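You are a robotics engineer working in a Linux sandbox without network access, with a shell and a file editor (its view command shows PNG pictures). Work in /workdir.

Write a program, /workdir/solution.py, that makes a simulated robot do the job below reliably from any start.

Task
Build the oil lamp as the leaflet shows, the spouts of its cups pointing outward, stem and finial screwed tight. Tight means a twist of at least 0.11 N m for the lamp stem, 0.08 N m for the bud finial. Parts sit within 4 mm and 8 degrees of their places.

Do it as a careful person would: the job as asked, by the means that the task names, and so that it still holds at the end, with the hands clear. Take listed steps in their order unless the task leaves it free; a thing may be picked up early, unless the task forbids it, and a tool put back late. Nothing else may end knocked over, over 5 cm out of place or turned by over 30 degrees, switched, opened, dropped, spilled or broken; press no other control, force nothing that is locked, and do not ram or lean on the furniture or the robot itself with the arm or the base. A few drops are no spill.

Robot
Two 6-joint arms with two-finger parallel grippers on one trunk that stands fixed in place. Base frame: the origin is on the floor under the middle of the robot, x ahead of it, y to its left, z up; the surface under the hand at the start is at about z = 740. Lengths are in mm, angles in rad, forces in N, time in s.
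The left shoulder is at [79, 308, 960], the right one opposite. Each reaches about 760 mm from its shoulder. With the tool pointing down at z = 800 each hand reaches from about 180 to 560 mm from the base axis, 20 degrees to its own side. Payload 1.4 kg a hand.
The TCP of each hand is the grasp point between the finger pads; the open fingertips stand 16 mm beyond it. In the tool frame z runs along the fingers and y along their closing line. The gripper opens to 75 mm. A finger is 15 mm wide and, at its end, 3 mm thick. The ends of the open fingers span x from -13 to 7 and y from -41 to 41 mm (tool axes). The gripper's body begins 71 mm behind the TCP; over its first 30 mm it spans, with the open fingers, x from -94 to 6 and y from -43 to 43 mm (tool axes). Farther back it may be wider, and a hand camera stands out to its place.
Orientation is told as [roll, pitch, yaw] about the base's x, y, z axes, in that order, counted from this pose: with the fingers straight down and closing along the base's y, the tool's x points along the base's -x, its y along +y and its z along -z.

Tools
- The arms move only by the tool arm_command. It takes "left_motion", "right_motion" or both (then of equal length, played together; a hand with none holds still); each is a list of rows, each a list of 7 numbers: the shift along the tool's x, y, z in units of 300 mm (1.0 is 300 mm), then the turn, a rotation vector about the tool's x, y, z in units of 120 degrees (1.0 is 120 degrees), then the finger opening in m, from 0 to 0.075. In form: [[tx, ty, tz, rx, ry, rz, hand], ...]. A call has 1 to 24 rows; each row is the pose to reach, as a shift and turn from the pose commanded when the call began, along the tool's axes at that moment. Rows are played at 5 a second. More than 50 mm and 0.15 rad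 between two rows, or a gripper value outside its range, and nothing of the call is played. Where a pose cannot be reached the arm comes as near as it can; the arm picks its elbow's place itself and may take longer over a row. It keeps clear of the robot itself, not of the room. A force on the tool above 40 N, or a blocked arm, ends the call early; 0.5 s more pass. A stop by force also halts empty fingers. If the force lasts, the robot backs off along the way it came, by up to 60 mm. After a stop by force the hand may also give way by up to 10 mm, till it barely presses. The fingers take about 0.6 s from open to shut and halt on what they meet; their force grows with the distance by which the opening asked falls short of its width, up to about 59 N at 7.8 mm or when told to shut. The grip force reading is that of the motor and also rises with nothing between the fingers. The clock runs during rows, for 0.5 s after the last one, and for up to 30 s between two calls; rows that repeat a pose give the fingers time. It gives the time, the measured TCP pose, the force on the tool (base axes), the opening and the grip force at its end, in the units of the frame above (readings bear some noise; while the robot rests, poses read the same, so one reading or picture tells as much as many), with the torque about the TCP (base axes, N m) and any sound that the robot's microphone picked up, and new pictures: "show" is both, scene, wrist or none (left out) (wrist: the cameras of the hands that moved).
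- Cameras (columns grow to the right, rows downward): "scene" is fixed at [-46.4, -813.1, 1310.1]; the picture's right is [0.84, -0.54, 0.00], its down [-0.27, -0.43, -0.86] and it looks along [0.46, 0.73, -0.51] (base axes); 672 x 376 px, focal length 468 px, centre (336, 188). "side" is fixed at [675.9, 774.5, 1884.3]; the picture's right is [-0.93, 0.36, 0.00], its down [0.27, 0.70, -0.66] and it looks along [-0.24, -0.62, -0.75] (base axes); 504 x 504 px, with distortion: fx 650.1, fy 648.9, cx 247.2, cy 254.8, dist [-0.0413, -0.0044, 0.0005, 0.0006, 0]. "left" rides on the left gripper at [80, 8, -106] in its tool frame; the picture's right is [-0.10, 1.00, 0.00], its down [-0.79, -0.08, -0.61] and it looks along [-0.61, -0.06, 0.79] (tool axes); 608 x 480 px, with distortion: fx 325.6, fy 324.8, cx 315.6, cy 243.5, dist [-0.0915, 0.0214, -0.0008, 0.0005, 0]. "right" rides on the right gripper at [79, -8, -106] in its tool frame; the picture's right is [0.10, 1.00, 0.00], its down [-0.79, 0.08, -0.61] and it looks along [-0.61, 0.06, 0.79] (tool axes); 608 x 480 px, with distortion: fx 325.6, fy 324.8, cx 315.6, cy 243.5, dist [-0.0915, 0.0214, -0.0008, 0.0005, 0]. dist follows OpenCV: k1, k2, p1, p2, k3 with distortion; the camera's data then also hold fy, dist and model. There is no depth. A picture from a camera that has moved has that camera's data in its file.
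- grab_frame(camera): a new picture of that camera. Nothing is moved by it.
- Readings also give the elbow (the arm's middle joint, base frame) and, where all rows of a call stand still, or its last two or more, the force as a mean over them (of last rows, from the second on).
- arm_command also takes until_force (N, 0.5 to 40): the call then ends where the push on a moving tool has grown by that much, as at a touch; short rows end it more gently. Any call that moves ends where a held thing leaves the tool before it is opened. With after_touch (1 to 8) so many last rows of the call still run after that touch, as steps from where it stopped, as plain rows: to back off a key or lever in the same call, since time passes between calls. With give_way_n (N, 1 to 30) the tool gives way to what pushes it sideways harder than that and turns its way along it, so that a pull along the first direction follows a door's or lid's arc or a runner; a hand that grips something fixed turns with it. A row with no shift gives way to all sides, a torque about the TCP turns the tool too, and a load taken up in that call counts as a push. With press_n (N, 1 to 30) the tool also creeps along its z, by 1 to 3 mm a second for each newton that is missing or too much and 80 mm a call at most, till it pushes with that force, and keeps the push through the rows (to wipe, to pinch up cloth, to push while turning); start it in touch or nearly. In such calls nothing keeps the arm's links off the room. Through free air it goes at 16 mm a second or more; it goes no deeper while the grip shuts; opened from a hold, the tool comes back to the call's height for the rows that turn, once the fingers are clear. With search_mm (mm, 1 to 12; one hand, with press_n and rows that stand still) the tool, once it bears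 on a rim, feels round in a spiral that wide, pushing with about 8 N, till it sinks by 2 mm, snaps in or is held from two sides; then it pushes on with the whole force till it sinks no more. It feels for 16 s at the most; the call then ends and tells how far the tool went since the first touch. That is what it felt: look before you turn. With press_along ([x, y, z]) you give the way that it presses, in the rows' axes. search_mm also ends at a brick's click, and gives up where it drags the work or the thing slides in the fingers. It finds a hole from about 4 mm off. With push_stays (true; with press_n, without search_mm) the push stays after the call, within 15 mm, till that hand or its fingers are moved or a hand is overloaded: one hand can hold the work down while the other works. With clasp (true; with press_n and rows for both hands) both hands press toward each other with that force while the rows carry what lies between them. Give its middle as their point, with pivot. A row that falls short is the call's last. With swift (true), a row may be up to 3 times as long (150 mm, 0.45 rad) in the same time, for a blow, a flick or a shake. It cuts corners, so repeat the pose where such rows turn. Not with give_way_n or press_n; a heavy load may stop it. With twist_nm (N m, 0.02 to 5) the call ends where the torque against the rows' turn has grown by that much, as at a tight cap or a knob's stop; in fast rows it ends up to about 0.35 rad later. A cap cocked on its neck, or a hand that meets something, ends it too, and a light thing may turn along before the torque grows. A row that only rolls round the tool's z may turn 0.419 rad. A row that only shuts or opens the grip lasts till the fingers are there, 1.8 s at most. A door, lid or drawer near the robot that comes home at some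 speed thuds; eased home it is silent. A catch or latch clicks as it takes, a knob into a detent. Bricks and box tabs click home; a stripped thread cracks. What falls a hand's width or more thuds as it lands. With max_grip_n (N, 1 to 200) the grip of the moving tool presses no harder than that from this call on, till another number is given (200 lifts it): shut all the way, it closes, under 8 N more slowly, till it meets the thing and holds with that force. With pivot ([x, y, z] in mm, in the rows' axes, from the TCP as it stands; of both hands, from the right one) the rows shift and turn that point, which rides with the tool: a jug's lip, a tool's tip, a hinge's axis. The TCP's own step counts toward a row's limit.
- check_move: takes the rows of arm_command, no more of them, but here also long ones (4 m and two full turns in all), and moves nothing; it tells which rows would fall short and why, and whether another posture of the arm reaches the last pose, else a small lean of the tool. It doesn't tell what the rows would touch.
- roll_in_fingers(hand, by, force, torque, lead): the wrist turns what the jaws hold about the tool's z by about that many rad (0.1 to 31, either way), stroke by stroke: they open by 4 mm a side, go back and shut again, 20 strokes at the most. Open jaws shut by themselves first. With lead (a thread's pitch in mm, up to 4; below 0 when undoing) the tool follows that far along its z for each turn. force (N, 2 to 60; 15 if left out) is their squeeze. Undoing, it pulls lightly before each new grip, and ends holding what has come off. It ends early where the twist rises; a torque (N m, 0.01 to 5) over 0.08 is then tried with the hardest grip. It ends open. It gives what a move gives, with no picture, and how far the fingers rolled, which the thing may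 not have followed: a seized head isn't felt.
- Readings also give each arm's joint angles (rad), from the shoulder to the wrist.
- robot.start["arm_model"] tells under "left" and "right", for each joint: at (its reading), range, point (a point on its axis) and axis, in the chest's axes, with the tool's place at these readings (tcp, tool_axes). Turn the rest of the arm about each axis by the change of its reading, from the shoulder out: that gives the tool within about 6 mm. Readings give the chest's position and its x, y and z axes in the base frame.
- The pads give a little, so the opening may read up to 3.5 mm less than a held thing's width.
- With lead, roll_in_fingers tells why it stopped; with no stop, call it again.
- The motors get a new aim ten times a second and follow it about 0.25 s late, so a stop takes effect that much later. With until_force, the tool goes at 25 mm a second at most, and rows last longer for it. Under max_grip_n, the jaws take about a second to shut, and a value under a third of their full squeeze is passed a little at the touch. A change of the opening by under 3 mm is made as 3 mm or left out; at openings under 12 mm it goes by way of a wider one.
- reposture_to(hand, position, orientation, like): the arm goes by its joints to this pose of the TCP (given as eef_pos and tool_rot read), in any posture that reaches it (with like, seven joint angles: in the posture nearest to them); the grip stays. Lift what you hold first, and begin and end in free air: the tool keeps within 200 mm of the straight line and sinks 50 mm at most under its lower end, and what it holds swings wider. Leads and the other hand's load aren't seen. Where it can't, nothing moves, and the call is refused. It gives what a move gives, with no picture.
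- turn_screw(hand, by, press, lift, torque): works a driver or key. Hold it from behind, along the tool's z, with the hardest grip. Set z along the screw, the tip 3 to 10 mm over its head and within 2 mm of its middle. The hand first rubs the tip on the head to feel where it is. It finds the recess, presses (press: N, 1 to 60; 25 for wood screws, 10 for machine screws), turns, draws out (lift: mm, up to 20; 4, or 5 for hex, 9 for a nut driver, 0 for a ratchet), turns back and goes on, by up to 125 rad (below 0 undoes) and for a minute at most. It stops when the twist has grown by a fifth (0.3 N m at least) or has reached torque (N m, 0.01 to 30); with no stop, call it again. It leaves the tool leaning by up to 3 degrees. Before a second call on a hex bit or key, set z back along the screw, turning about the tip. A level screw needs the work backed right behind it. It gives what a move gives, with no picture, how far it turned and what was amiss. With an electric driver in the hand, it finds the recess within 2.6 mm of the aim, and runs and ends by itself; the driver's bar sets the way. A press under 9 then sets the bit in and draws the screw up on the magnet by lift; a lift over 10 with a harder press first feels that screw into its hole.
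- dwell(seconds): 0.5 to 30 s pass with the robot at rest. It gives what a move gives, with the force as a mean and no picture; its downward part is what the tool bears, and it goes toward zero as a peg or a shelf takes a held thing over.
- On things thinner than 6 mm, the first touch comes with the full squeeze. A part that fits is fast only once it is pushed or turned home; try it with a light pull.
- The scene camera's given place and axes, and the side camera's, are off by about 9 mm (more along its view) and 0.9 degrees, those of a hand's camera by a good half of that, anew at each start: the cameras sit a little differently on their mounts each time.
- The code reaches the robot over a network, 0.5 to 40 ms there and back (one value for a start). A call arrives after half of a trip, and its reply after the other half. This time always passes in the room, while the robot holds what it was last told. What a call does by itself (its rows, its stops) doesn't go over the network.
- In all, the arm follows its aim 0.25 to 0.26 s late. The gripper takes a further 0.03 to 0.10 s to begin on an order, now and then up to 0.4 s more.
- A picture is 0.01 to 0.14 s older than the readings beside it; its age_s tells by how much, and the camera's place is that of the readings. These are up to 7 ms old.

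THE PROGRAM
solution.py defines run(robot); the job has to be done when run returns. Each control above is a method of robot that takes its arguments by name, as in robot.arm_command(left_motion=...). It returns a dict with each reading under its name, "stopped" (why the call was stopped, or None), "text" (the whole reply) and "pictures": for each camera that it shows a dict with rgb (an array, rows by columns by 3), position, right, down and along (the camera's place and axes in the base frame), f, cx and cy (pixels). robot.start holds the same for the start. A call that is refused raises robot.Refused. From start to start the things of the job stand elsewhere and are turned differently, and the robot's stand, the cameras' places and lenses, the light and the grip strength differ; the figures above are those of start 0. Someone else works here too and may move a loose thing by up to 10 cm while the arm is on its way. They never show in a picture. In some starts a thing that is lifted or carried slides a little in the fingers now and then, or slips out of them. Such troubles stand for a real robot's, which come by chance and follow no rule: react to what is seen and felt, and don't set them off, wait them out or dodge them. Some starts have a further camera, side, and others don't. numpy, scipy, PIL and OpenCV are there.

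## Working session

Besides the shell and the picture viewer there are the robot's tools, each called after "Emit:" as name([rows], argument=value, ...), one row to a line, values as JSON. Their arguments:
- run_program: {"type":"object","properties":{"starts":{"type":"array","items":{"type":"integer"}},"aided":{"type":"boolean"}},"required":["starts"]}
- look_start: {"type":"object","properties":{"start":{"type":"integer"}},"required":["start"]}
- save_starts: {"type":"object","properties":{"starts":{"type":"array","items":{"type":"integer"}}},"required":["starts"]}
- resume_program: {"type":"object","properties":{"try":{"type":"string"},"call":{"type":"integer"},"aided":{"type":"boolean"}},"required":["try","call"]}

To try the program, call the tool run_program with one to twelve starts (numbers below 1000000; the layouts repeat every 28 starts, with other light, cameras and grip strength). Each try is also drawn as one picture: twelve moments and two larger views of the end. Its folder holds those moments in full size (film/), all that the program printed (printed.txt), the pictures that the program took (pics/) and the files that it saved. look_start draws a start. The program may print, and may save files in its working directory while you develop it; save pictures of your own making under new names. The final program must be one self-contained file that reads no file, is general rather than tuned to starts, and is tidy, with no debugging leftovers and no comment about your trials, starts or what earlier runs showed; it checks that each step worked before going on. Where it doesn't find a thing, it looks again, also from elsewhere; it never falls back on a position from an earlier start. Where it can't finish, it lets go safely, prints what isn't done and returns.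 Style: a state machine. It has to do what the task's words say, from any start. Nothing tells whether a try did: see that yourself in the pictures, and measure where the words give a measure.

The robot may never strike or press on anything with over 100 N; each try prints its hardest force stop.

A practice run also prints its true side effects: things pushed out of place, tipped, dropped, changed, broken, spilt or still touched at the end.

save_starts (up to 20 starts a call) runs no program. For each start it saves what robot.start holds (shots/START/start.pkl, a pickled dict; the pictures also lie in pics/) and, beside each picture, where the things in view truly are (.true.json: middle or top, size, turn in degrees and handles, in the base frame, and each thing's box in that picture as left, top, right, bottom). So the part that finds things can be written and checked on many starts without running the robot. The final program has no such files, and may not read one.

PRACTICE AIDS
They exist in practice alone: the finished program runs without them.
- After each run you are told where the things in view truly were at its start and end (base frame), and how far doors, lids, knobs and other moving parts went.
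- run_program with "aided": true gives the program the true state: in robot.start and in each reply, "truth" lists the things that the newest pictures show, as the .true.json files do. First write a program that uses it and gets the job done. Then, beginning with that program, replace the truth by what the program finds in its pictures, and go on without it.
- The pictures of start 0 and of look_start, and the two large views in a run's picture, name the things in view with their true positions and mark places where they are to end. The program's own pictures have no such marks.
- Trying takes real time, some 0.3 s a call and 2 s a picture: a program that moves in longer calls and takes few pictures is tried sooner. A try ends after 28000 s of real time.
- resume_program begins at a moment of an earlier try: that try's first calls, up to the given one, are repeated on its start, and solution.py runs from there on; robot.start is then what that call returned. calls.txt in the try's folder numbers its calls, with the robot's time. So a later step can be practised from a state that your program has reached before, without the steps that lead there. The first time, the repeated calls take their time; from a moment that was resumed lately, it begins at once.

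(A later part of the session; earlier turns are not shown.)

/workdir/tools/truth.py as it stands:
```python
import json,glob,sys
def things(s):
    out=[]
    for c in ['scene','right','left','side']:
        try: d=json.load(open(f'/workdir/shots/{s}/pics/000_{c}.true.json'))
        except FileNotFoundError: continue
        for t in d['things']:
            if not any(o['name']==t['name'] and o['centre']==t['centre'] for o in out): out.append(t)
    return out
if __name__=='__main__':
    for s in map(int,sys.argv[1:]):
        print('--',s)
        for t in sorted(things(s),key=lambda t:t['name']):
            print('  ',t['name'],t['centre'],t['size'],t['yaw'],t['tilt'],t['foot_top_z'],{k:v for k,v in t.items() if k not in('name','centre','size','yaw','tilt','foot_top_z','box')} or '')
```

View /workdir/tmp/scenes0.png

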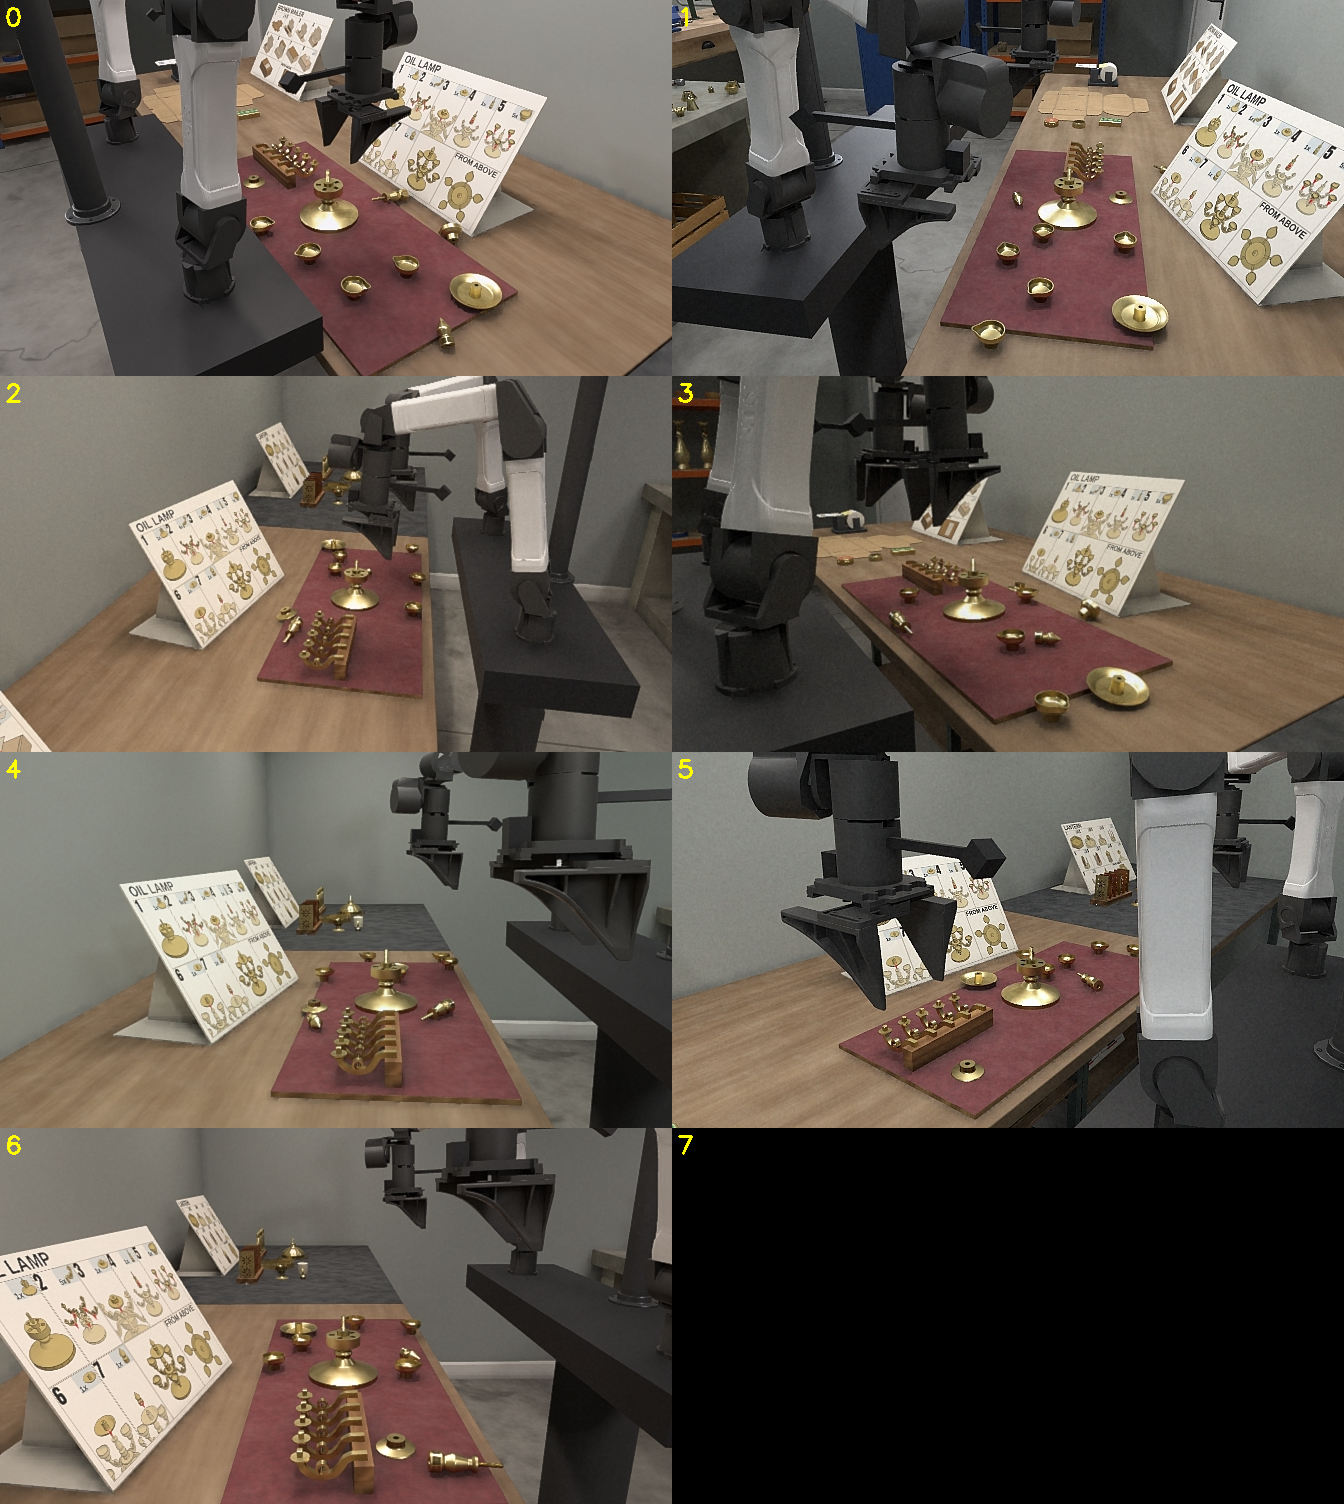

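```bash
cd /workdir; cat > tools/summ.py <<'E'
import sys; sys.path.insert(0,'/workdir/tools')
from truth import things
import pickle
for s in range(28):
    T=things(s)
    d=pickle.load(open(f'/workdir/shots/{s}/start.pkl','rb'))
    b=[t for t in T if t['name']=='oil lamp base']
    a=[t for t in T if t['name']=='lamp arm']
    print(s,'base',b[0]['centre'][:2] if b else None, b[0]['yaw'] if b else None,'arms',len(a),min(t['centre'][1] for t in a) if a else None,a[0]['centre'][0] if a else None,'side' in d, 'L',d['left_eef_pos'],'R',d['right_eef_pos'], d['chest position'])
    print('     ',' | '.join(f"{t['name'].split()[-1][:3]} {t['centre'][0]:.0f},{t['centre'][1]:.0f},{t['centre'][2]:.0f}"+(f" T{t['tilt']}" if t['tilt'] else '') for t in sorted(T,key=lambda t:t['name']) if t['name'] in('oil cup','lamp stem','bud finial','top dish','locking collar')))
E
python3 tools/summ.py
```

```text
0 base [375.0, -100.0] -90.0 arms 5 66.0 404.0 False L [291.9, 413.8, 982.0] R [317.7, -233.7, 981.7] [0.0, 0.0, 960.0]
      fin 349,-474,758 T68 | ste 521,-118,758 T82 | col 301,123,757 | cup 233,-79,762 | cup 538,-293,754 T64 | cup 286,-332,762 | cup 263,-208,762 | cup 391,-331,762 | dis 453,-438,761
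1 base [475.0, 50.0] -90.0 arms 5 216.0 504.0 False L [333.0, 214.5, 981.2] R [285.7, -420.8, 978.2] [0.1, -0.1, 959.8]
      fin 364,85,760 T90 | ste 706,324,752 T93 | col 589,149,757 | cup 590,-65,762 | cup 435,-62,762 | cup 449,-242,762 | cup 379,-140,762 | cup 387,-345,753 | dis 607,-264,761
2 base [425.0, 0.0] -90.0 arms 5 166.0 454.0 False L [337.0, 206.7, 981.3] R [302.4, -137.0, 981.9] [-0.0, 0.0, 960.0]
      fin 406,-159,760 T90 | ste 544,204,761 T93 | col 580,107,756 T18 | cup 270,-129,762 | cup 283,-387,753 | cup 502,-251,762 | cup 280,55,762 | cup 499,-154,762 | dis 537,-363,761
3 base [475.0, 50.0] -90.0 arms 5 216.0 504.0 False L [299.0, 150.2, 982.4] R [305.2, -130.3, 982.1] [-0.0, -0.1, 960.1]
      fin 500,-166,760 T90 | ste 319,27,760 T93 | col 650,152,753 T10 | cup 395,185,762 | cup 375,-347,753 | cup 655,-85,757 T64 | cup 602,47,762 | cup 436,-147,762 | dis 484,-344,755 T11
4 base [475.0, -50.0] -90.0 arms 5 116.0 504.0 False L [275.8, 443.4, 979.5] R [333.8, -208.9, 981.4] [0.1, 0.0, 960.0]
      fin 595,90,760 T90 | ste 385,24,761 T93 | col 614,-20,757 | cup 317,-340,762 | cup 527,-443,753 | cup 330,-441,753 | cup 616,-227,762 | cup 452,-222,762 | dis 462,-312,761
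5 base None None arms 5 66.0 554.0 False L [288.1, 427.9, 1022.8] R [235.1, -492.4, 979.2] [-0.1, -0.1, 959.8]
      fin 386,-483,753 T85 | ste 464,-236,760 T93 | col 435,197,757 | cup 468,-495,753 | cup 658,-259,762 | cup 542,-437,762 | cup 559,-208,762 | cup 557,-295,762 | dis 661,-88,761
6 base [525.0, 100.0] -90.0 arms 5 266.0 554.0 False L [318.8, 344.9, 1030.7] R [306.7, -380.1, 978.6] [-0.0, -0.1, 959.9]
      fin 390,28,760 T90 | ste 387,407,761 T93 | col 465,351,757 | cup 489,-187,762 | cup 364,-151,762 | cup 606,-42,762 | cup 408,105,762 | cup 653,66,762 | dis 616,-155,761
7 base [425.0, 0.0] -90.0 arms 5 166.0 454.0 False L [314.5, 241.8, 980.9] R [263.4, -60.4, 981.9] [-0.0, -0.1, 960.0]
      fin 522,115,760 T90 | ste 303,242,760 T93 | col 593,129,753 T12 | cup 424,-111,762 | cup 306,3,762 | cup 320,-194,762 | cup 595,-176,757 T64 | cup 384,-315,762 | dis 552,-333,761
8 base [425.0, 50.0] -90.0 arms 5 216.0 454.0 False L [259.6, 297.2, 981.5] R [306.3, -377.7, 975.8] [-0.1, 0.0, 959.9]
      fin 536,-339,751 T89 | ste 303,254,760 T93 | col 537,116,757 | cup 316,83,762 | cup 299,-69,762 | cup 541,-258,762 | cup 599,-154,753 | cup 273,12,762 | dis 424,-137,761
9 base [375.0, 0.0] -90.0 arms 5 166.0 404.0 False L [296.6, 154.4, 1010.1] R [310.9, -117.8, 982.0] [0.0, 0.1, 959.8]
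      fin 262,-237,760 T90 | ste 477,-19,761 T93 | col 502,332,757 | cup 566,-27,753 T61 | cup 545,-204,753 | cup 230,-381,753 | cup 480,-120,762 | cup 349,-343,762 | dis 485,-300,761
10 base [475.0, -50.0] -90.0 arms 5 116.0 504.0 False L [339.1, 203.1, 981.7] R [301.7, -137.5, 982.6] [-0.1, -0.1, 960.0]
      fin 623,-33,760 T90 | ste 424,215,761 T93 | col 329,92,757 | cup 313,-19,762 | cup 322,-148,762 | cup 432,-166,762 | cup 641,-137,753 | cup 359,-331,762 | dis 581,-300,761
11 base [425.0, -50.0] -90.0 arms 5 116.0 454.0 False L [269.5, 457.4, 1013.1] R [305.1, -130.4, 1004.3] [-0.1, -0.1, 960.0]
      fin 620,-17,751 T90 | ste 498,61,760 T93 | col 544,207,757 | cup 312,4,762 | cup 304,-88,762 | cup 403,-172,762 | cup 305,-182,762 | cup 388,-434,753 | dis 541,-380,761
12 base [425.0, 0.0] -90.0 arms 5 166.0 454.0 False L [258.4, 468.5, 978.8] R [312.5, -110.4, 982.0] [0.1, 0.3, 960.0]
      fin 307,20,760 T90 | ste 588,89,756 T105 | col 313,102,757 | cup 518,-365,762 | cup 374,-387,753 | cup 570,-130,762 | cup 543,-52,762 | cup 331,-183,762 | dis 598,-278,755 T12
13 base [425.0, -50.0] -90.0 arms 5 116.0 454.0 False L [271.3, 452.6, 1014.2] R [298.9, -138.6, 1003.1] [0.1, -0.1, 960.0]
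      fin 564,-177,760 T89 | ste 408,-157,760 T93 | col 337,212,757 | cup 560,-29,762 | cup 296,-119,762 | cup 284,-290,762 | cup 555,-105,762 | cup 599,-260,753 | dis 512,-407,761
14 base [425.0, -50.0] -90.0 arms 5 116.0 454.0 False L [263.5, 464.8, 978.6] R [308.2, -126.6, 981.6] [-0.0, -0.0, 960.0]
      fin 451,-326,760 T90 | ste 252,128,759 T83 | col 265,-56,757 | cup 411,-233,762 | cup 397,-419,762 | cup 269,-331,762 | cup 395,-154,762 | cup 532,-91,762 | dis 537,-406,761
15 base [475.0, 50.0] -90.0 arms 5 216.0 504.0 False L [330.9, 215.8, 981.9] R [290.0, -414.9, 1000.6] [-0.2, 0.0, 960.0]
      fin 479,-101,760 T90 | ste 392,248,760 T93 | col 599,38,757 | cup 305,-346,753 T61 | cup 434,-322,762 | cup 469,-188,762 | cup 601,-155,762 | cup 340,-24,762 | dis 635,-272,758 T20
16 base [475.0, -100.0] -90.0 arms 5 66.0 504.0 False L [290.4, 413.4, 979.3] R [328.1, -222.6, 981.8] [-0.1, -0.0, 960.0]
      fin 609,-452,760 T89 | ste 357,-158,760 T93 | col 331,-60,757 | cup 479,-237,762 | cup 549,-344,762 | cup 416,-221,762 | cup 650,-376,753 | cup 341,-340,762 | dis 630,-246,760 T25
17 base [475.0, -50.0] -90.0 arms 5 116.0 504.0 False L [286.4, 422.0, 979.9] R [347.9, -264.5, 981.6] [0.0, -0.0, 959.8]
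      fin 433,-431,753 T123 | ste 516,-189,760 T93 | col 608,72,757 | cup 334,-83,762 | cup 352,-292,762 | cup 559,-306,762 | cup 434,-161,762 | cup 496,-442,753 | dis 592,-195,761
18 base None None arms 5 166.0 454.0 False L [251.8, 476.2, 978.0] R [273.7, -450.0, 1009.7] [0.0, 0.0, 959.9]
      fin 560,-189,760 T89 | ste 653,242,752 T93 | col 305,163,757 | cup 454,-392,753 | cup 508,-244,762 | cup 376,-289,762 | cup 597,-18,753 | cup 591,-299,753 | dis 381,-134,761
19 base [442.0, -371.0] -135.0 arms 5 -274.0 699.0 False L [316.5, 346.9, 976.9] R [156.4, -539.5, 979.9] [0.0, -0.1, 960.1]
      fin 232,-692,758 T68 | ste 555,-499,754 T104 | col 571,-65,757 | cup 171,-662,754 T61 | cup 487,-475,762 | cup 94,-529,762 | cup 223,-408,762 | cup 277,-309,762 | dis 287,-618,761
20 base [375.0, -50.0] -90.0 arms 5 116.0 404.0 False L [247.9, 477.0, 1029.1] R [252.4, -101.4, 1019.8] [0.0, 0.1, 960.0]
      fin 473,57,760 T90 | ste 520,195,759 T83 | col 310,273,757 | cup 251,59,762 | cup 266,-16,762 | cup 203,-449,753 T61 | cup 214,-154,762 | cup 341,-392,762 | dis 497,-330,761
21 base [475.0, 50.0] -90.0 arms 5 216.0 504.0 False L [239.2, 487.4, 978.7] R [313.5, -107.4, 981.7] [-0.1, 0.1, 960.0]
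      fin 607,27,760 T89 | ste 532,-62,761 T93 | col 600,380,757 | cup 345,83,762 | cup 525,-218,762 | cup 580,-352,754 T61 | cup 593,-34,762 | cup 344,-30,762 | dis 400,-296,761
22 base [475.0, 100.0] -90.0 arms 5 266.0 504.0 False L [294.5, 312.4, 1032.4] R [310.5, -368.2, 977.9] [0.0, -0.1, 960.0]
      fin 564,196,760 T90 | ste 629,278,756 T105 | col 407,277,757 | cup 469,-21,762 | cup 364,140,762 | cup 613,-79,762 | cup 594,120,762 | cup 359,11,762 | dis 423,-296,754 T10
23 base [475.0, 50.0] -90.0 arms 5 216.0 504.0 False L [304.9, 254.4, 981.9] R [259.7, -76.2, 981.7] [-0.1, 0.1, 960.1]
      fin 375,78,760 T90 | ste 420,200,761 T93 | col 392,270,757 | cup 645,-210,753 | cup 340,-97,762 | cup 326,-348,753 T61 | cup 339,3,762 | cup 458,-258,762 | dis 465,-86,761
24 base [475.0, -50.0] -90.0 arms 5 116.0 504.0 False L [274.0, 446.0, 979.5] R [291.5, -159.0, 981.9] [0.0, -0.1, 959.9]
      fin 349,-220,760 T90 | ste 450,-158,761 T93 | col 393,249,757 | cup 608,-106,762 | cup 339,3,762 | cup 310,-397,762 | cup 485,-228,762 | cup 402,-442,753 | dis 571,-406,761
25 base [425.0, -100.0] -90.0 arms 5 66.0 454.0 False L [301.6, 392.9, 980.4] R [304.0, -250.5, 980.8] [-0.2, -0.0, 960.0]
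      fin 249,-197,758 T68 | ste 335,-255,760 T93 | col 294,92,757 | cup 365,-376,762 | cup 469,-271,762 | cup 416,-461,762 | cup 267,-104,762 | cup 277,-486,753 | dis 519,-485,757 T17
26 base None None arms 5 166.0 554.0 False L [238.9, 488.0, 978.0] R [281.6, -435.7, 979.1] [0.2, -0.2, 960.1]
      fin 497,-253,760 T90 | ste 379,172,760 T91 | col 468,181,757 | cup 704,-191,756 T62 | cup 374,42,762 | cup 635,-97,762 | cup 416,-389,753 | cup 686,-355,758 T28 | dis 509,-155,761
27 base [375.0, 50.0] -90.0 arms 5 216.0 404.0 False L [311.4, 244.2, 981.7] R [267.4, -38.5, 982.3] [0.1, 0.0, 960.0]
      fin 416,-38,760 T90 | ste 236,43,761 T93 | col 239,289,757 | cup 328,-64,762 | cup 386,-342,753 | cup 240,-226,762 | cup 501,88,762 | cup 246,-39,762 | dis 434,-201,761
```

View /workdir/tmp/scenes1.png

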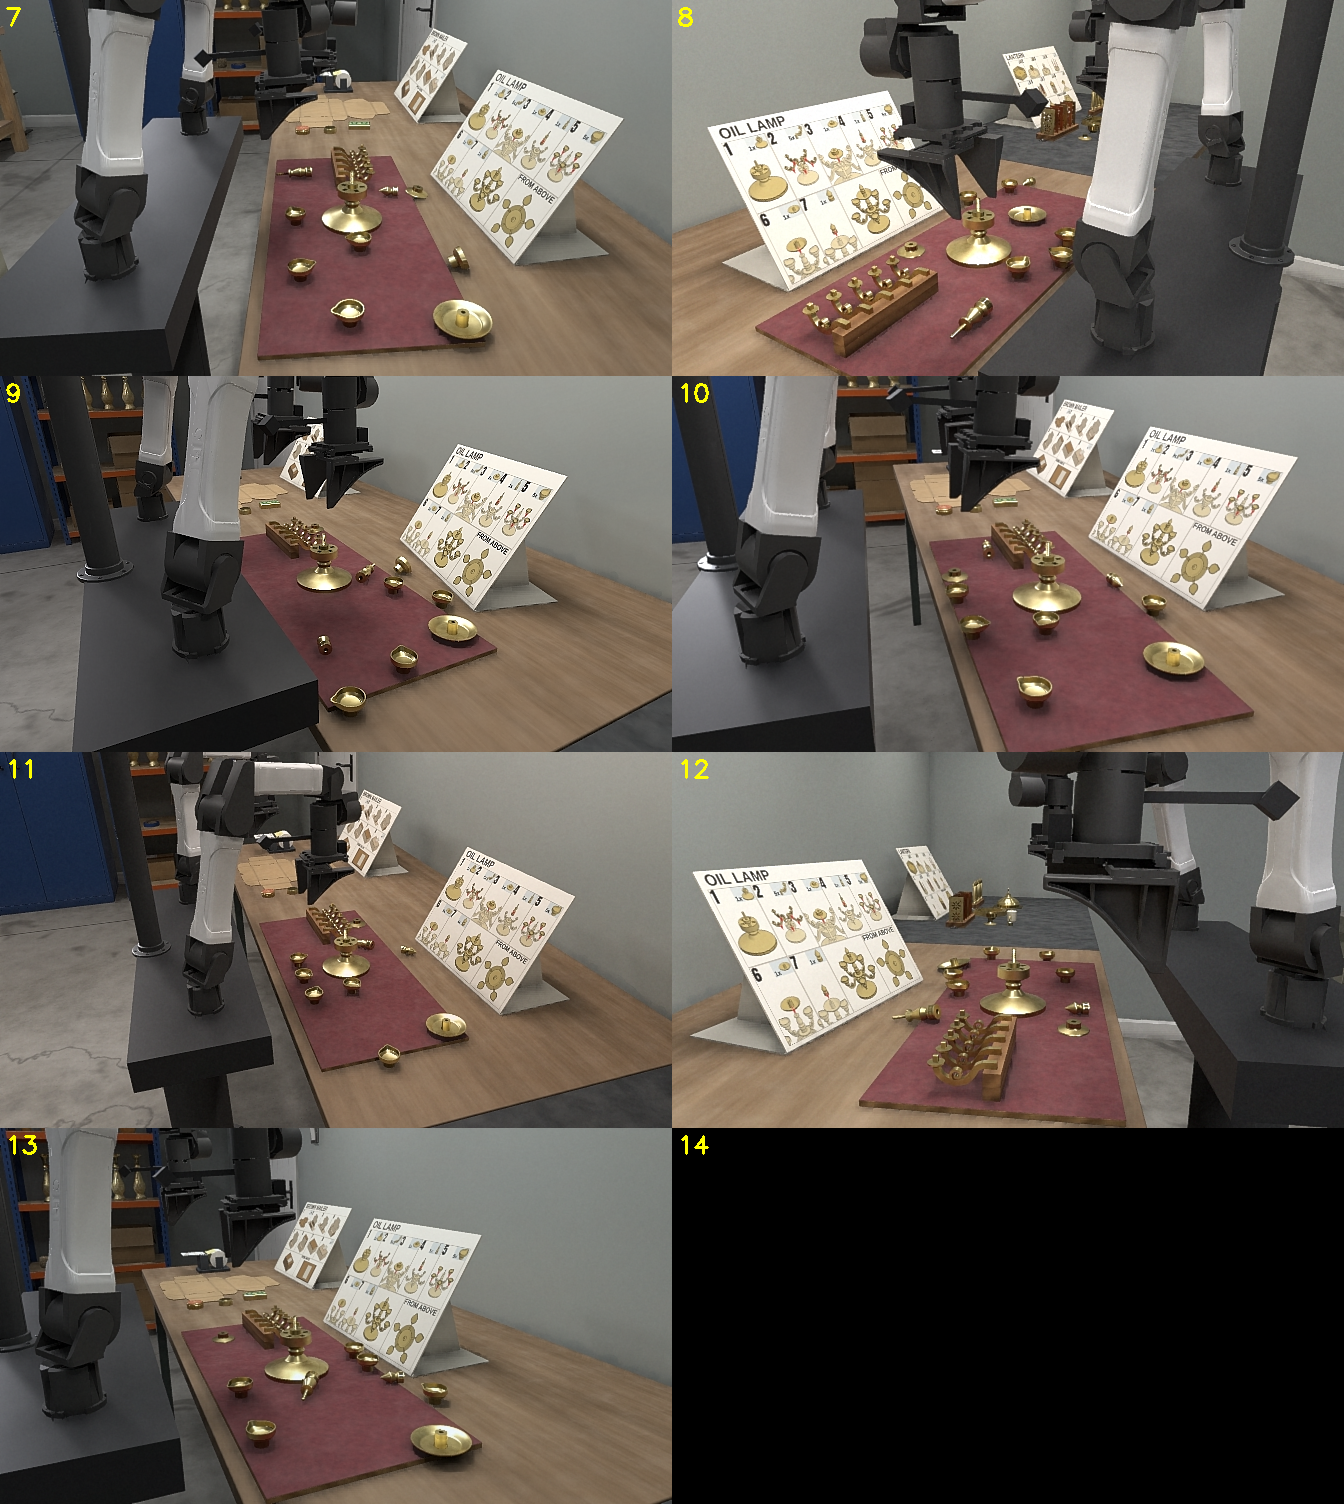

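View /workdir/tmp/scenes2.png

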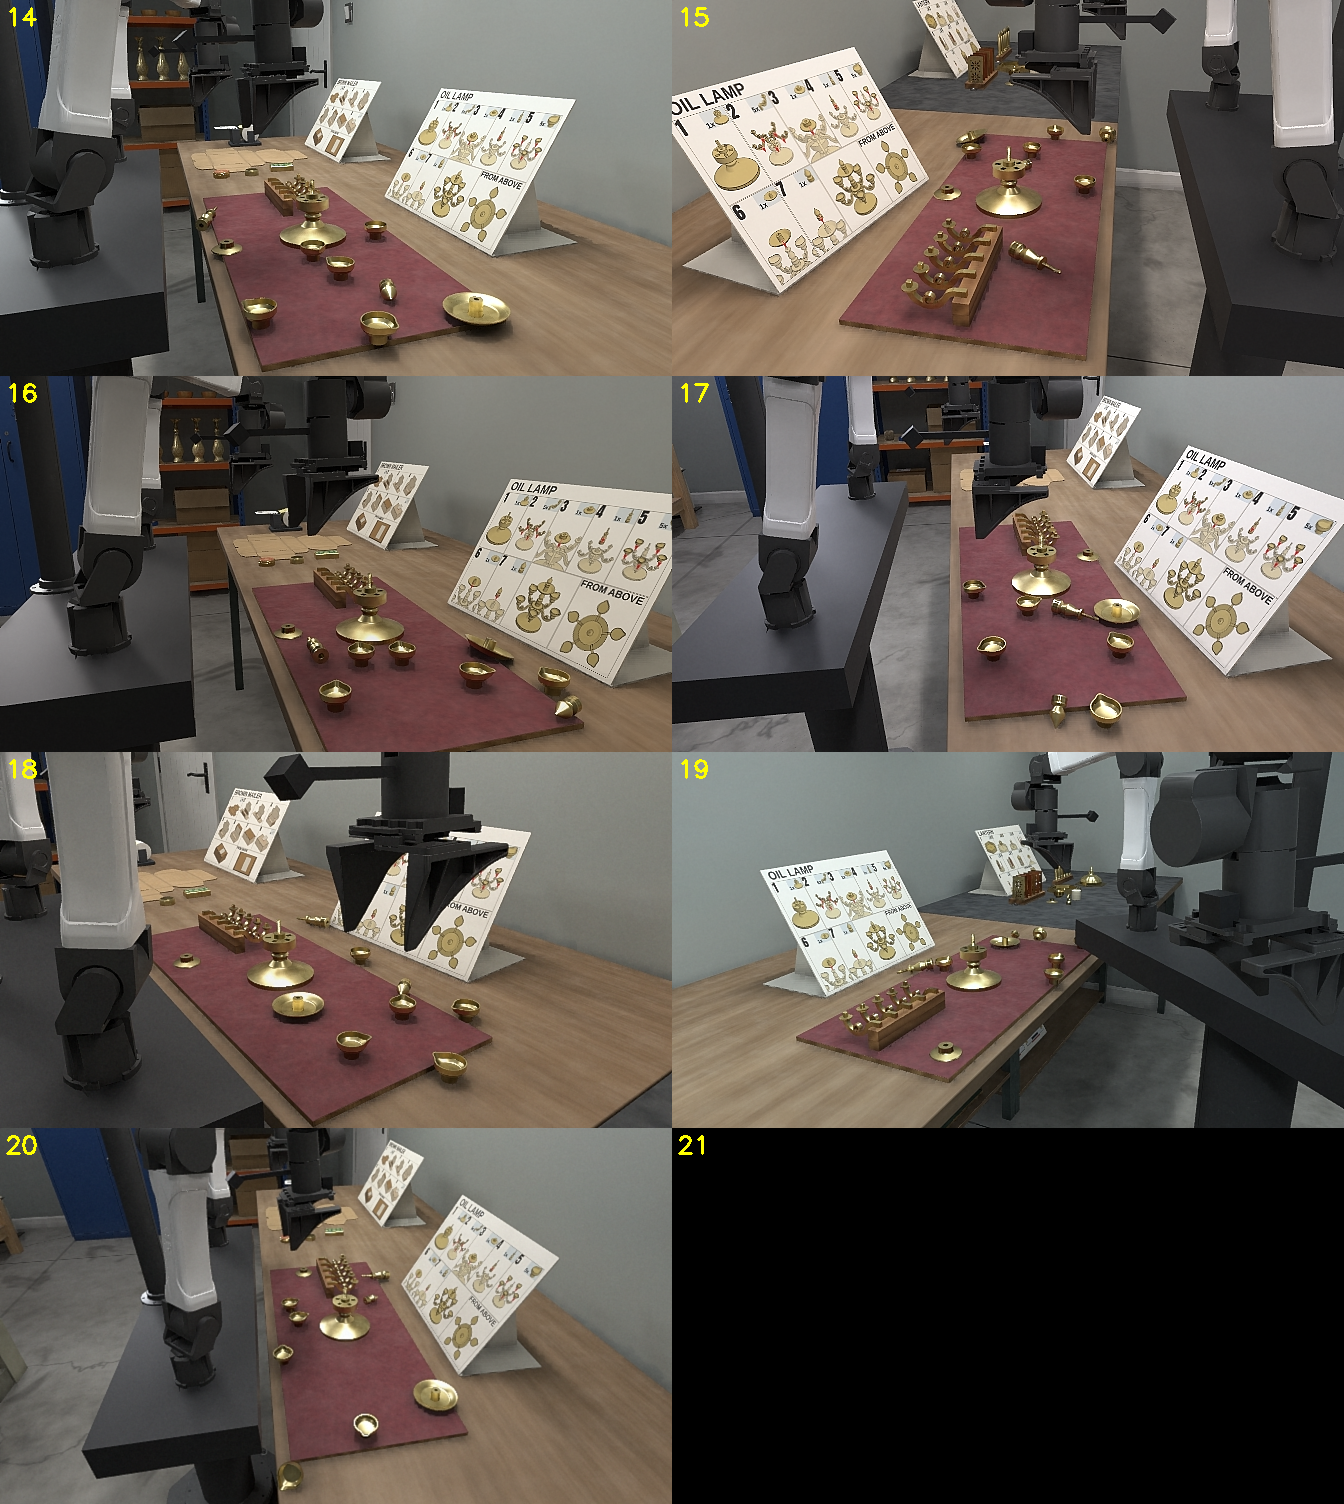

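```bash
cd /workdir; python3 -c "
import cv2,numpy as np
im=cv2.imread('shots/6/pics/000_scene.png')[80:376,0:260]
a=cv2.resize(im,None,fx=3.5,fy=3.5,interpolation=cv2.INTER_CUBIC)
cv2.imwrite('tmp/a.png',a)
"; cat shots/5/pics/000_scene.true.json | python3 -c "
import json,sys
for t in json.load(sys.stdin)['things']: print(t)"
```

```text
{'name': 'lamp arm', 'centre': [554.0, 234.0, 780.0], 'size': [88.0, 22.0, 39.0], 'yaw': 0.0, 'tilt': 2, 'foot_top_z': [758.0, 801.0], 'box': [207, 273, 247, 301]}
{'name': 'oil cup', 'centre': [468.0, -495.0, 753.0], 'size': [50.0, 42.0, 27.0], 'yaw': 175.0, 'tilt': 0, 'foot_top_z': [740.0, 767.0], 'box': [454, 192, 467, 206]}
{'name': 'lamp arm', 'centre': [554.0, 192.0, 780.0], 'size': [88.0, 22.0, 39.0], 'yaw': 0.0, 'tilt': 2, 'foot_top_z': [758.0, 801.0], 'box': [226, 264, 265, 288]}
{'name': 'oil cup', 'centre': [658.0, -259.0, 762.0], 'size': [50.0, 42.0, 27.0], 'yaw': 45.0, 'tilt': 0, 'foot_top_z': [749.0, 776.0], 'box': [343, 198, 363, 207]}
{'name': 'lamp arm', 'centre': [554.0, 150.0, 780.0], 'size': [88.0, 22.0, 39.0], 'yaw': 0.0, 'tilt': 2, 'foot_top_z': [758.0, 801.0], 'box': [244, 256, 283, 279]}
{'name': 'oil cup', 'centre': [542.0, -437.0, 762.0], 'size': [50.0, 42.0, 27.0], 'yaw': -168.0, 'tilt': 0, 'foot_top_z': [749.0, 776.0], 'box': [419, 189, 438, 203]}
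{'name': 'lamp arm', 'centre': [554.0, 108.0, 780.0], 'size': [88.0, 22.0, 39.0], 'yaw': 0.0, 'tilt': 2, 'foot_top_z': [758.0, 801.0], 'box': [261, 248, 299, 269]}
{'name': 'oil cup', 'centre': [559.0, -208.0, 762.0], 'size': [50.0, 42.0, 27.0], 'yaw': 131.0, 'tilt': 0, 'foot_top_z': [749.0, 776.0], 'box': [369, 212, 383, 227]}
{'name': 'lamp arm', 'centre': [554.0, 66.0, 780.0], 'size': [88.0, 22.0, 39.0], 'yaw': 0.0, 'tilt': 2, 'foot_top_z': [758.0, 801.0], 'box': [277, 241, 314, 261]}
{'name': 'oil cup', 'centre': [557.0, -295.0, 762.0], 'size': [50.0, 42.0, 27.0], 'yaw': 124.0, 'tilt': 0, 'foot_top_z': [749.0, 776.0], 'box': [386, 202, 403, 217]}
{'name': 'locking collar', 'centre': [435.0, 197.0, 757.0], 'size': [53.0, 53.0, 16.0], 'yaw': 163.0, 'tilt': 0, 'foot_top_z': [749.0, 765.0], 'box': [279, 308, 313, 330]}
{'name': 'top dish', 'centre': [661.0, -88.0, 761.0], 'size': [84.0, 84.0, 24.0], 'yaw': -168.0, 'tilt': 0, 'foot_top_z': [749.0, 773.0], 'box': [288, 219, 325, 235]}
{'name': 'lamp stem', 'centre': [464.0, -236.0, 760.0], 'size': [26.0, 26.0, 90.0], 'yaw': 47.0, 'tilt': 93, 'foot_top_z': [743.0, 778.0], 'box': [405, 221, 432, 240]}
{'name': 'bud finial', 'centre': [386.0, -483.0, 753.0], 'size': [22.0, 22.0, 43.0], 'yaw': -29.0, 'tilt': 85, 'foot_top_z': [735.0, 770.0]}
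{'name': 'red pill case', 'centre': [430.0, 525.0, 749.0], 'size': [48.0, 48.0, 18.0], 'yaw': 90.0, 'tilt': 0, 'foot_top_z': [740.0, 758.0]}
{'name': 'brass paperweight', 'centre': [520.0, 525.0, 748.0], 'size': [44.0, 44.0, 17.0], 'yaw': 100.0, 'tilt': 0, 'foot_top_z': [740.0, 757.0]}
```

View /workdir/tmp/a.png

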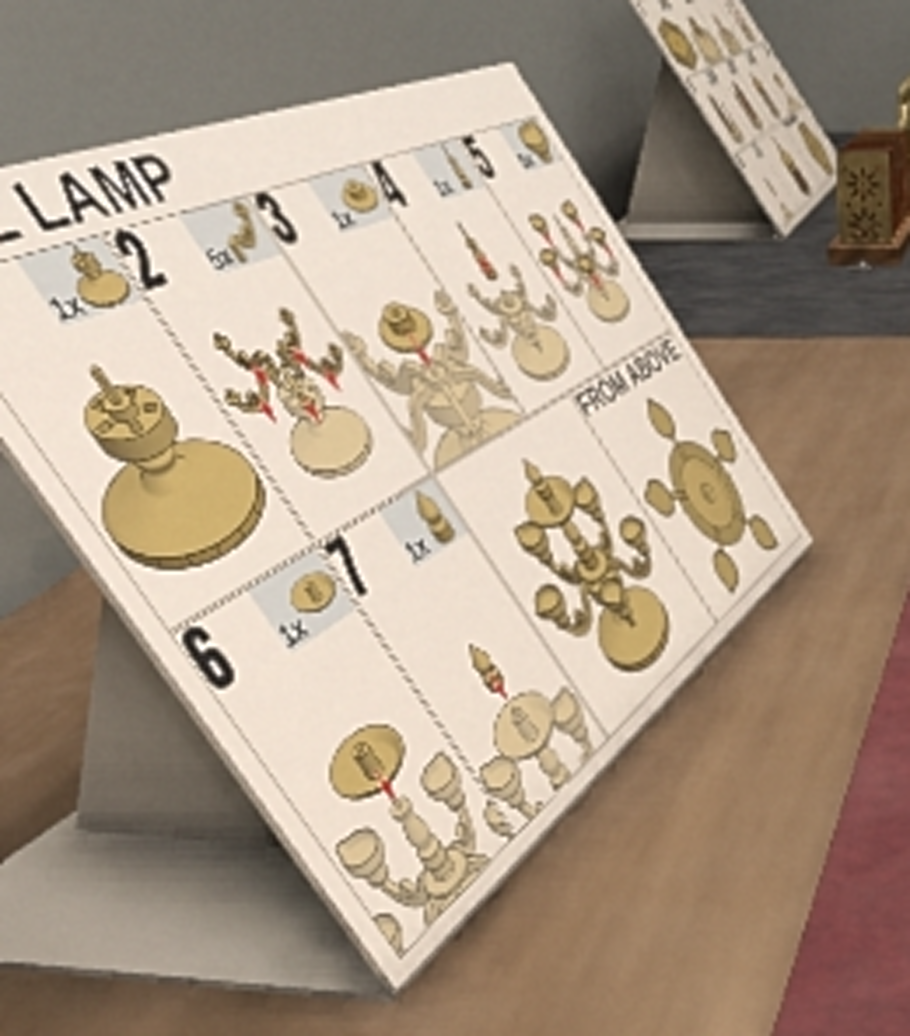

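Emit:
look_start(start=19)

```text
time: 0.0
left_eef_pos: [316.5, 346.9, 976.9]
left_tool_rot: [0.005, 0.014, 0.009]
left_contact_force: [1.1, 0.4, 0.0]
left_moment: [0.0, -0.02, 0.07]
left_opening: 75.0
left_gripper_force: 0.0
left_joint angles: [-0.152, 0.134, 0.0, 1.696, 1.325, 1.578, -0.143]
left_elbow: [114.9, 308.1, 1221.8]
right_eef_pos: [156.4, -539.5, 979.9]
right_tool_rot: [0.002, 0.003, -0.01]
right_contact_force: [0.7, 0.1, 0.9]
right_moment: [-0.01, -0.03, -0.04]
right_opening: 75.0
right_gripper_force: 0.0
right_joint angles: [-1.04, 0.024, 0.0, 1.801, 1.318, 1.573, -1.03]
right_elbow: [72.8, -322.9, 1223.9]
chest position: [0.0, -0.1, 960.1]
chest axes: [[1.0, 0.0, 0.0], [0.0, 1.0, 0.0], [0.0, 0.0, 1.0]]
pictures: runs/003_start19/pics/000_scene.png, runs/003_start19/pics/000_right.png, runs/003_start19/pics/000_left.png, runs/003_start19/pics/000_side.png
```

View /workdir/runs/003_start19/pics/000_side.png

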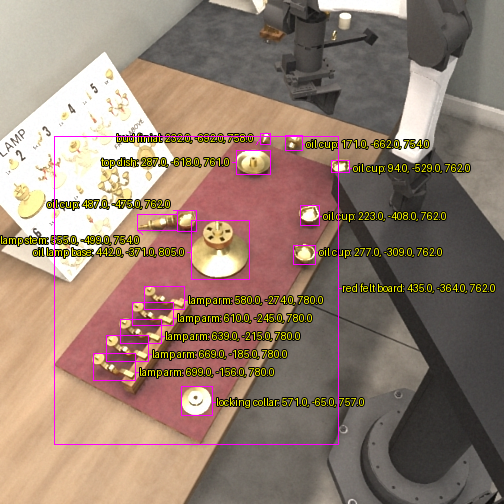

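```bash
cd /workdir; python3 -c "
import pickle,numpy as np
np.set_printoptions(precision=3,suppress=True)
for s in range(28):
    d=pickle.load(open(f'shots/{s}/start.pkl','rb'))
    P=d['pictures']
    print(s,list(P),[ (k,P[k]['rgb'].shape[:2],P[k]['f'],P[k]['position'].round()) for k in P if k in('scene','side')], P['right']['f'],P['right']['cx'],P['right']['cy'],P['right']['rgb'].shape, P['left']['f'])
"; python3 tools/truth.py 19
```

```text
0 ['scene', 'right', 'left', 'side'] [('scene', (376, 672), 467.6, array([ -46., -813., 1310.])), ('side', (504, 504), 650.1, array([ 676.,  774., 1884.]))] 325.6 315.6 243.5 (480, 608, 3) 325.6
1 ['scene', 'right', 'left', 'side'] [('scene', (376, 672), 506.7, array([ 522., -909., 1272.])), ('side', (504, 504), 484.3, array([ 898.,  664., 1449.]))] 325.6 315.6 243.5 (480, 608, 3) 325.6
2 ['scene', 'right', 'left', 'side'] [('scene', (376, 672), 516.5, array([ 307., 1181., 1334.])), ('side', (504, 504), 438.6, array([ 907.,  -46., 1679.]))] 325.6 315.6 243.5 (480, 608, 3) 325.6
3 ['scene', 'right', 'left', 'side'] [('scene', (376, 672), 499.8, array([  36., -776., 1065.])), ('side', (504, 504), 493.2, array([ 390.,  777., 1375.]))] 325.6 315.6 243.5 (480, 608, 3) 325.6
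4 ['scene', 'right', 'left', 'side'] [('scene', (376, 672), 516.5, array([ 466.,  918., 1071.])), ('side', (504, 504), 536.2, array([ 343.,  635., 1607.]))] 325.6 315.6 243.5 (480, 608, 3) 325.6
5 ['scene', 'right', 'left', 'side'] [('scene', (376, 672), 516.5, array([ -42.,  710., 1188.])), ('side', (504, 504), 457.4, array([ 394., -740., 1597.]))] 325.6 315.6 243.5 (480, 608, 3) 325.6
6 ['scene', 'right', 'left', 'side'] [('scene', (376, 672), 512.2, array([ 552.,  960., 1104.])), ('side', (504, 504), 455.0, array([1019.,  407., 1586.]))] 325.6 315.6 243.5 (480, 608, 3) 325.6
7 ['scene', 'right', 'left', 'side'] [('scene', (376, 672), 478.2, array([ 324., -867., 1238.])), ('side', (504, 504), 460.3, array([ 881.,  520., 1448.]))] 325.6 315.6 243.5 (480, 608, 3) 325.6
8 ['scene', 'right', 'left', 'side'] [('scene', (376, 672), 516.5, array([ -81.,  774., 1205.])), ('side', (504, 504), 455.6, array([ 637., -594., 1536.]))] 325.6 315.6 243.5 (480, 608, 3) 325.6
9 ['scene', 'right', 'left', 'side'] [('scene', (376, 672), 429.1, array([  -0., -786., 1171.])), ('side', (504, 504), 650.1, array([ 128., 1058., 1547.]))] 325.6 315.6 243.5 (480, 608, 3) 325.6
10 ['scene', 'right', 'left', 'side'] [('scene', (376, 672), 516.5, array([ 186., -846., 1176.])), ('side', (504, 504), 478.8, array([ 932.,   88., 1615.]))] 325.6 315.6 243.5 (480, 608, 3) 325.6
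11 ['scene', 'right', 'left', 'side'] [('scene', (376, 672), 516.5, array([   62., -1181.,  1400.])), ('side', (504, 504), 404.7, array([ 822.,  667., 1446.]))] 325.6 315.6 243.5 (480, 608, 3) 325.6
12 ['scene', 'right', 'left', 'side'] [('scene', (376, 672), 516.5, array([ 349.,  926., 1065.])), ('side', (504, 504), 480.7, array([ 712.,  647., 1528.]))] 325.6 315.6 243.5 (480, 608, 3) 325.6
13 ['scene', 'right', 'left', 'side'] [('scene', (376, 672), 516.5, array([ 116., -941., 1125.])), ('side', (504, 504), 650.1, array([  604., -1137.,  1584.]))] 325.6 315.6 243.5 (480, 608, 3) 325.6
14 ['scene', 'right', 'left', 'side'] [('scene', (376, 672), 498.7, array([ 160., -900., 1075.])), ('side', (504, 504), 436.8, array([ 853.,  703., 1420.]))] 325.6 315.6 243.5 (480, 608, 3) 325.6
15 ['scene', 'right', 'left', 'side'] [('scene', (376, 672), 516.5, array([ 304.,  874., 1194.])), ('side', (504, 504), 410.9, array([ 856.,  644., 1406.]))] 325.6 315.6 243.5 (480, 608, 3) 325.6
16 ['scene', 'right', 'left', 'side'] [('scene', (376, 672), 516.5, array([ 181., -950., 1096.])), ('side', (504, 504), 499.8, array([  95.,  478., 1691.]))] 325.6 315.6 243.5 (480, 608, 3) 325.6
17 ['scene', 'right', 'left', 'side'] [('scene', (376, 672), 470.5, array([ 320., -907., 1207.])), ('side', (504, 504), 528.8, array([ 732.,  641., 1492.]))] 325.6 315.6 243.5 (480, 608, 3) 325.6
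18 ['scene', 'right', 'left', 'side'] [('scene', (376, 672), 516.5, array([ -15., -785., 1161.])), ('side', (504, 504), 491.8, array([ 711., -605., 1593.]))] 325.6 315.6 243.5 (480, 608, 3) 325.6
19 ['scene', 'right', 'left', 'side'] [('scene', (376, 672), 516.5, array([ 712.,  678., 1169.])), ('side', (504, 504), 561.3, array([ 603.,  375., 1712.]))] 325.6 315.6 243.5 (480, 608, 3) 325.6
20 ['scene', 'right', 'left', 'side'] [('scene', (376, 672), 396.2, array([ 201., -861., 1305.])), ('side', (504, 504), 531.6, array([  13.,  464., 1705.]))] 325.6 315.6 243.5 (480, 608, 3) 325.6
21 ['scene', 'right', 'left', 'side'] [('scene', (376, 672), 516.5, array([ 214.,  953., 1072.])), ('side', (504, 504), 521.0, array([ 411.,  643., 1662.]))] 325.6 315.6 243.5 (480, 608, 3) 325.6
22 ['scene', 'right', 'left', 'side'] [('scene', (376, 672), 451.4, array([ 367.,  872., 1276.])), ('side', (504, 504), 650.1, array([-169., -510., 1878.]))] 325.6 315.6 243.5 (480, 608, 3) 325.6
23 ['scene', 'right', 'left', 'side'] [('scene', (376, 672), 516.5, array([ 186.,  838., 1111.])), ('side', (504, 504), 522.5, array([ 586., -702., 1372.]))] 325.6 315.6 243.5 (480, 608, 3) 325.6
24 ['scene', 'right', 'left', 'side'] [('scene', (376, 672), 490.5, array([  68., -896., 1172.])), ('side', (504, 504), 569.4, array([ 852., -735., 1948.]))] 325.6 315.6 243.5 (480, 608, 3) 325.6
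25 ['scene', 'right', 'left', 'side'] [('scene', (376, 672), 516.5, array([ -39., -968., 1202.])), ('side', (504, 504), 650.1, array([-448., -828., 2317.]))] 325.6 315.6 243.5 (480, 608, 3) 325.6
26 ['scene', 'right', 'left', 'side'] [('scene', (376, 672), 516.5, array([ 266., 1274., 1268.])), ('side', (504, 504), 417.2, array([ 136.,  540., 1676.]))] 325.6 315.6 243.5 (480, 608, 3) 325.6
27 ['scene', 'right', 'left', 'side'] [('scene', (376, 672), 516.5, array([  40., -756., 1256.])), ('side', (504, 504), 442.3, array([ 759.,  296., 1617.]))] 325.6 315.6 243.5 (480, 608, 3) 325.6
-- 19
   bud finial [232.0, -692.0, 758.0] [22.0, 22.0, 43.0] -121.0 68 [740.0, 777.0] 
   lamp arm [699.0, -156.0, 780.0] [88.0, 22.0, 39.0] -45.0 2 [758.0, 801.0] 
   lamp arm [669.0, -185.0, 780.0] [88.0, 22.0, 39.0] -45.0 2 [758.0, 801.0] 
   lamp arm [639.0, -215.0, 780.0] [88.0, 22.0, 39.0] -45.0 2 [758.0, 801.0] 
   lamp arm [610.0, -245.0, 780.0] [88.0, 22.0, 39.0] -45.0 2 [758.0, 801.0] 
   lamp arm [580.0, -274.0, 780.0] [88.0, 22.0, 39.0] -45.0 2 [758.0, 801.0] 
   lamp stem [555.0, -499.0, 754.0] [26.0, 26.0, 90.0] -15.0 104 [730.0, 777.0] 
   locking collar [571.0, -65.0, 757.0] [53.0, 53.0, 16.0] 12.0 0 [749.0, 765.0] 
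   oil cup [171.0, -662.0, 754.0] [50.0, 42.0, 27.0] -59.0 61 [721.0, 787.0] 
   oil cup [487.0, -475.0, 762.0] [50.0, 42.0, 27.0] -136.0 0 [749.0, 776.0] 
   oil cup [94.0, -529.0, 762.0] [50.0, 42.0, 27.0] -154.0 0 [749.0, 776.0] 
   oil cup [223.0, -408.0, 762.0] [50.0, 42.0, 27.0] -139.0 0 [749.0, 776.0] 
   oil cup [277.0, -309.0, 762.0] [50.0, 42.0, 27.0] -53.0 0 [749.0, 776.0] 
   oil lamp base [442.0, -371.0, 805.0] [124.0, 124.0, 113.0] -135.0 0 [749.0, 862.0] 
   red felt board [435.0, -364.0, 762.0] [740.0, 320.0, 45.0] -135.0 0 [740.0, 785.0] 
   top dish [287.0, -618.0, 761.0] [84.0, 84.0, 24.0] -145.0 0 [749.0, 773.0] 
```

```bash
cd /workdir; which gcc g++ cc clang; python3 --version; cat > solution.py <<'E'
import numpy as np, time, os, pickle, sys
from scipy.spatial.transform import Rotation as Rot
R0=np.diag([-1.,1,-1])
def rpy(r): return Rot.from_euler('xyz',r).as_matrix()@R0
class Arm:
    def __init__(s,robot,h):
        s.r=robot; s.h=h; s.last=robot.start
        s.p=np.array(robot.start[h+'_eef_pos']); s.R=rpy(robot.start[h+'_tool_rot']); s.g=0.075
    def go(s,p,R,g=None,step=30,astep=0.12,hold=1,**kw):
        if g is not None: s.g=g
        p=np.array(p,float)
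        while True:
            d=s.R.T@(p-s.p); w=Rot.from_matrix(s.R.T@R).as_rotvec()
            n=max(1,int(np.ceil(max(np.linalg.norm(d)/step,np.linalg.norm(w)/astep))))
            m=min(n,24-hold)
            rows=[[*(d*(i+1)/n/300),*(w*(i+1)/n/np.radians(120)),s.g] for i in range(m)]
            rows+=[rows[-1]]*hold
            t=time.time()
            s.last=s.r.arm_command(**{s.h+'_motion':[[float(x) for x in r] for r in rows]},**kw)
            s.p=s.p+s.R@d*m/n; s.R=s.R@Rot.from_rotvec(w*m/n).as_matrix()
            if m==n: break
        o=s.last
        print('go',s.p.round(1),'err',(np.array(o[s.h+'_eef_pos'])-s.p).round(1),np.degrees(Rot.from_matrix(rpy(o[s.h+'_tool_rot'])@s.R.T).as_rotvec()).round(2),'F',o[s.h+'_contact_force'],'t',o['time'],'real %.2f'%(time.time()-t),o['stopped'])
        return o
def run(robot):
    print(os.getcwd(), sys.argv, os.path.exists('/workdir/tools/truth.py'), os.cpu_count())
    print(list(robot.start)); print(robot.start.get('truth'))
    a=Arm(robot,'right'); log=[]
    o=a.go([330,-100,950],rpy([0,0,0]),show='wrist'); print(o['text']); print(list(o)); log.append(o)
    for d in [0,0,1,2,3,4,5,6,5,4,3,2,1,0]:
        a.go([330+d,-100,950],rpy([0,0,0]))
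    for d in [1,2,3,4,5,6,5,4,3,2,1,0]:
        a.go([330,-100+d,950],rpy([0,0,0]))
    for d in [1,2,3,4,5,6,5,4,3,2,1,0]:
        a.go([330,-100,950+d],rpy([0,0,0]))
    t=time.time(); o=robot.grab_frame(camera='right'); print(list(o),o['text'],time.time()-t)
    for p,r in [([370,-100,900],[0,0,0]),([345,-100,890],[0,0,0]),([375,-100,900],[0,0,1.2]),([375,-100,900],[0,0,-1.0]),([330,-100,900],[0,-0.5,0]),([400,-100,950],[0,0.5,0])]:
        o=a.go(p,rpy(r),show='wrist'); log.append(o)
    print(robot.check_move(right_motion=[[0,0,0,0,0,1.5,0.075]]))
    pickle.dump(log,open('log.pkl','wb'))
E
```

```text
Python 3.13.15which: no gcc in (/usr/local/sbin:/usr/local/bin:/usr/sbin:/usr/bin:/sbin:/bin)
which: no g++ in (/usr/local/sbin:/usr/local/bin:/usr/sbin:/usr/bin:/sbin:/bin)
which: no cc in (/usr/local/sbin:/usr/local/bin:/usr/sbin:/usr/bin:/sbin:/bin)
which: no clang in (/usr/local/sbin:/usr/local/bin:/usr/sbin:/usr/bin:/sbin:/bin)
```

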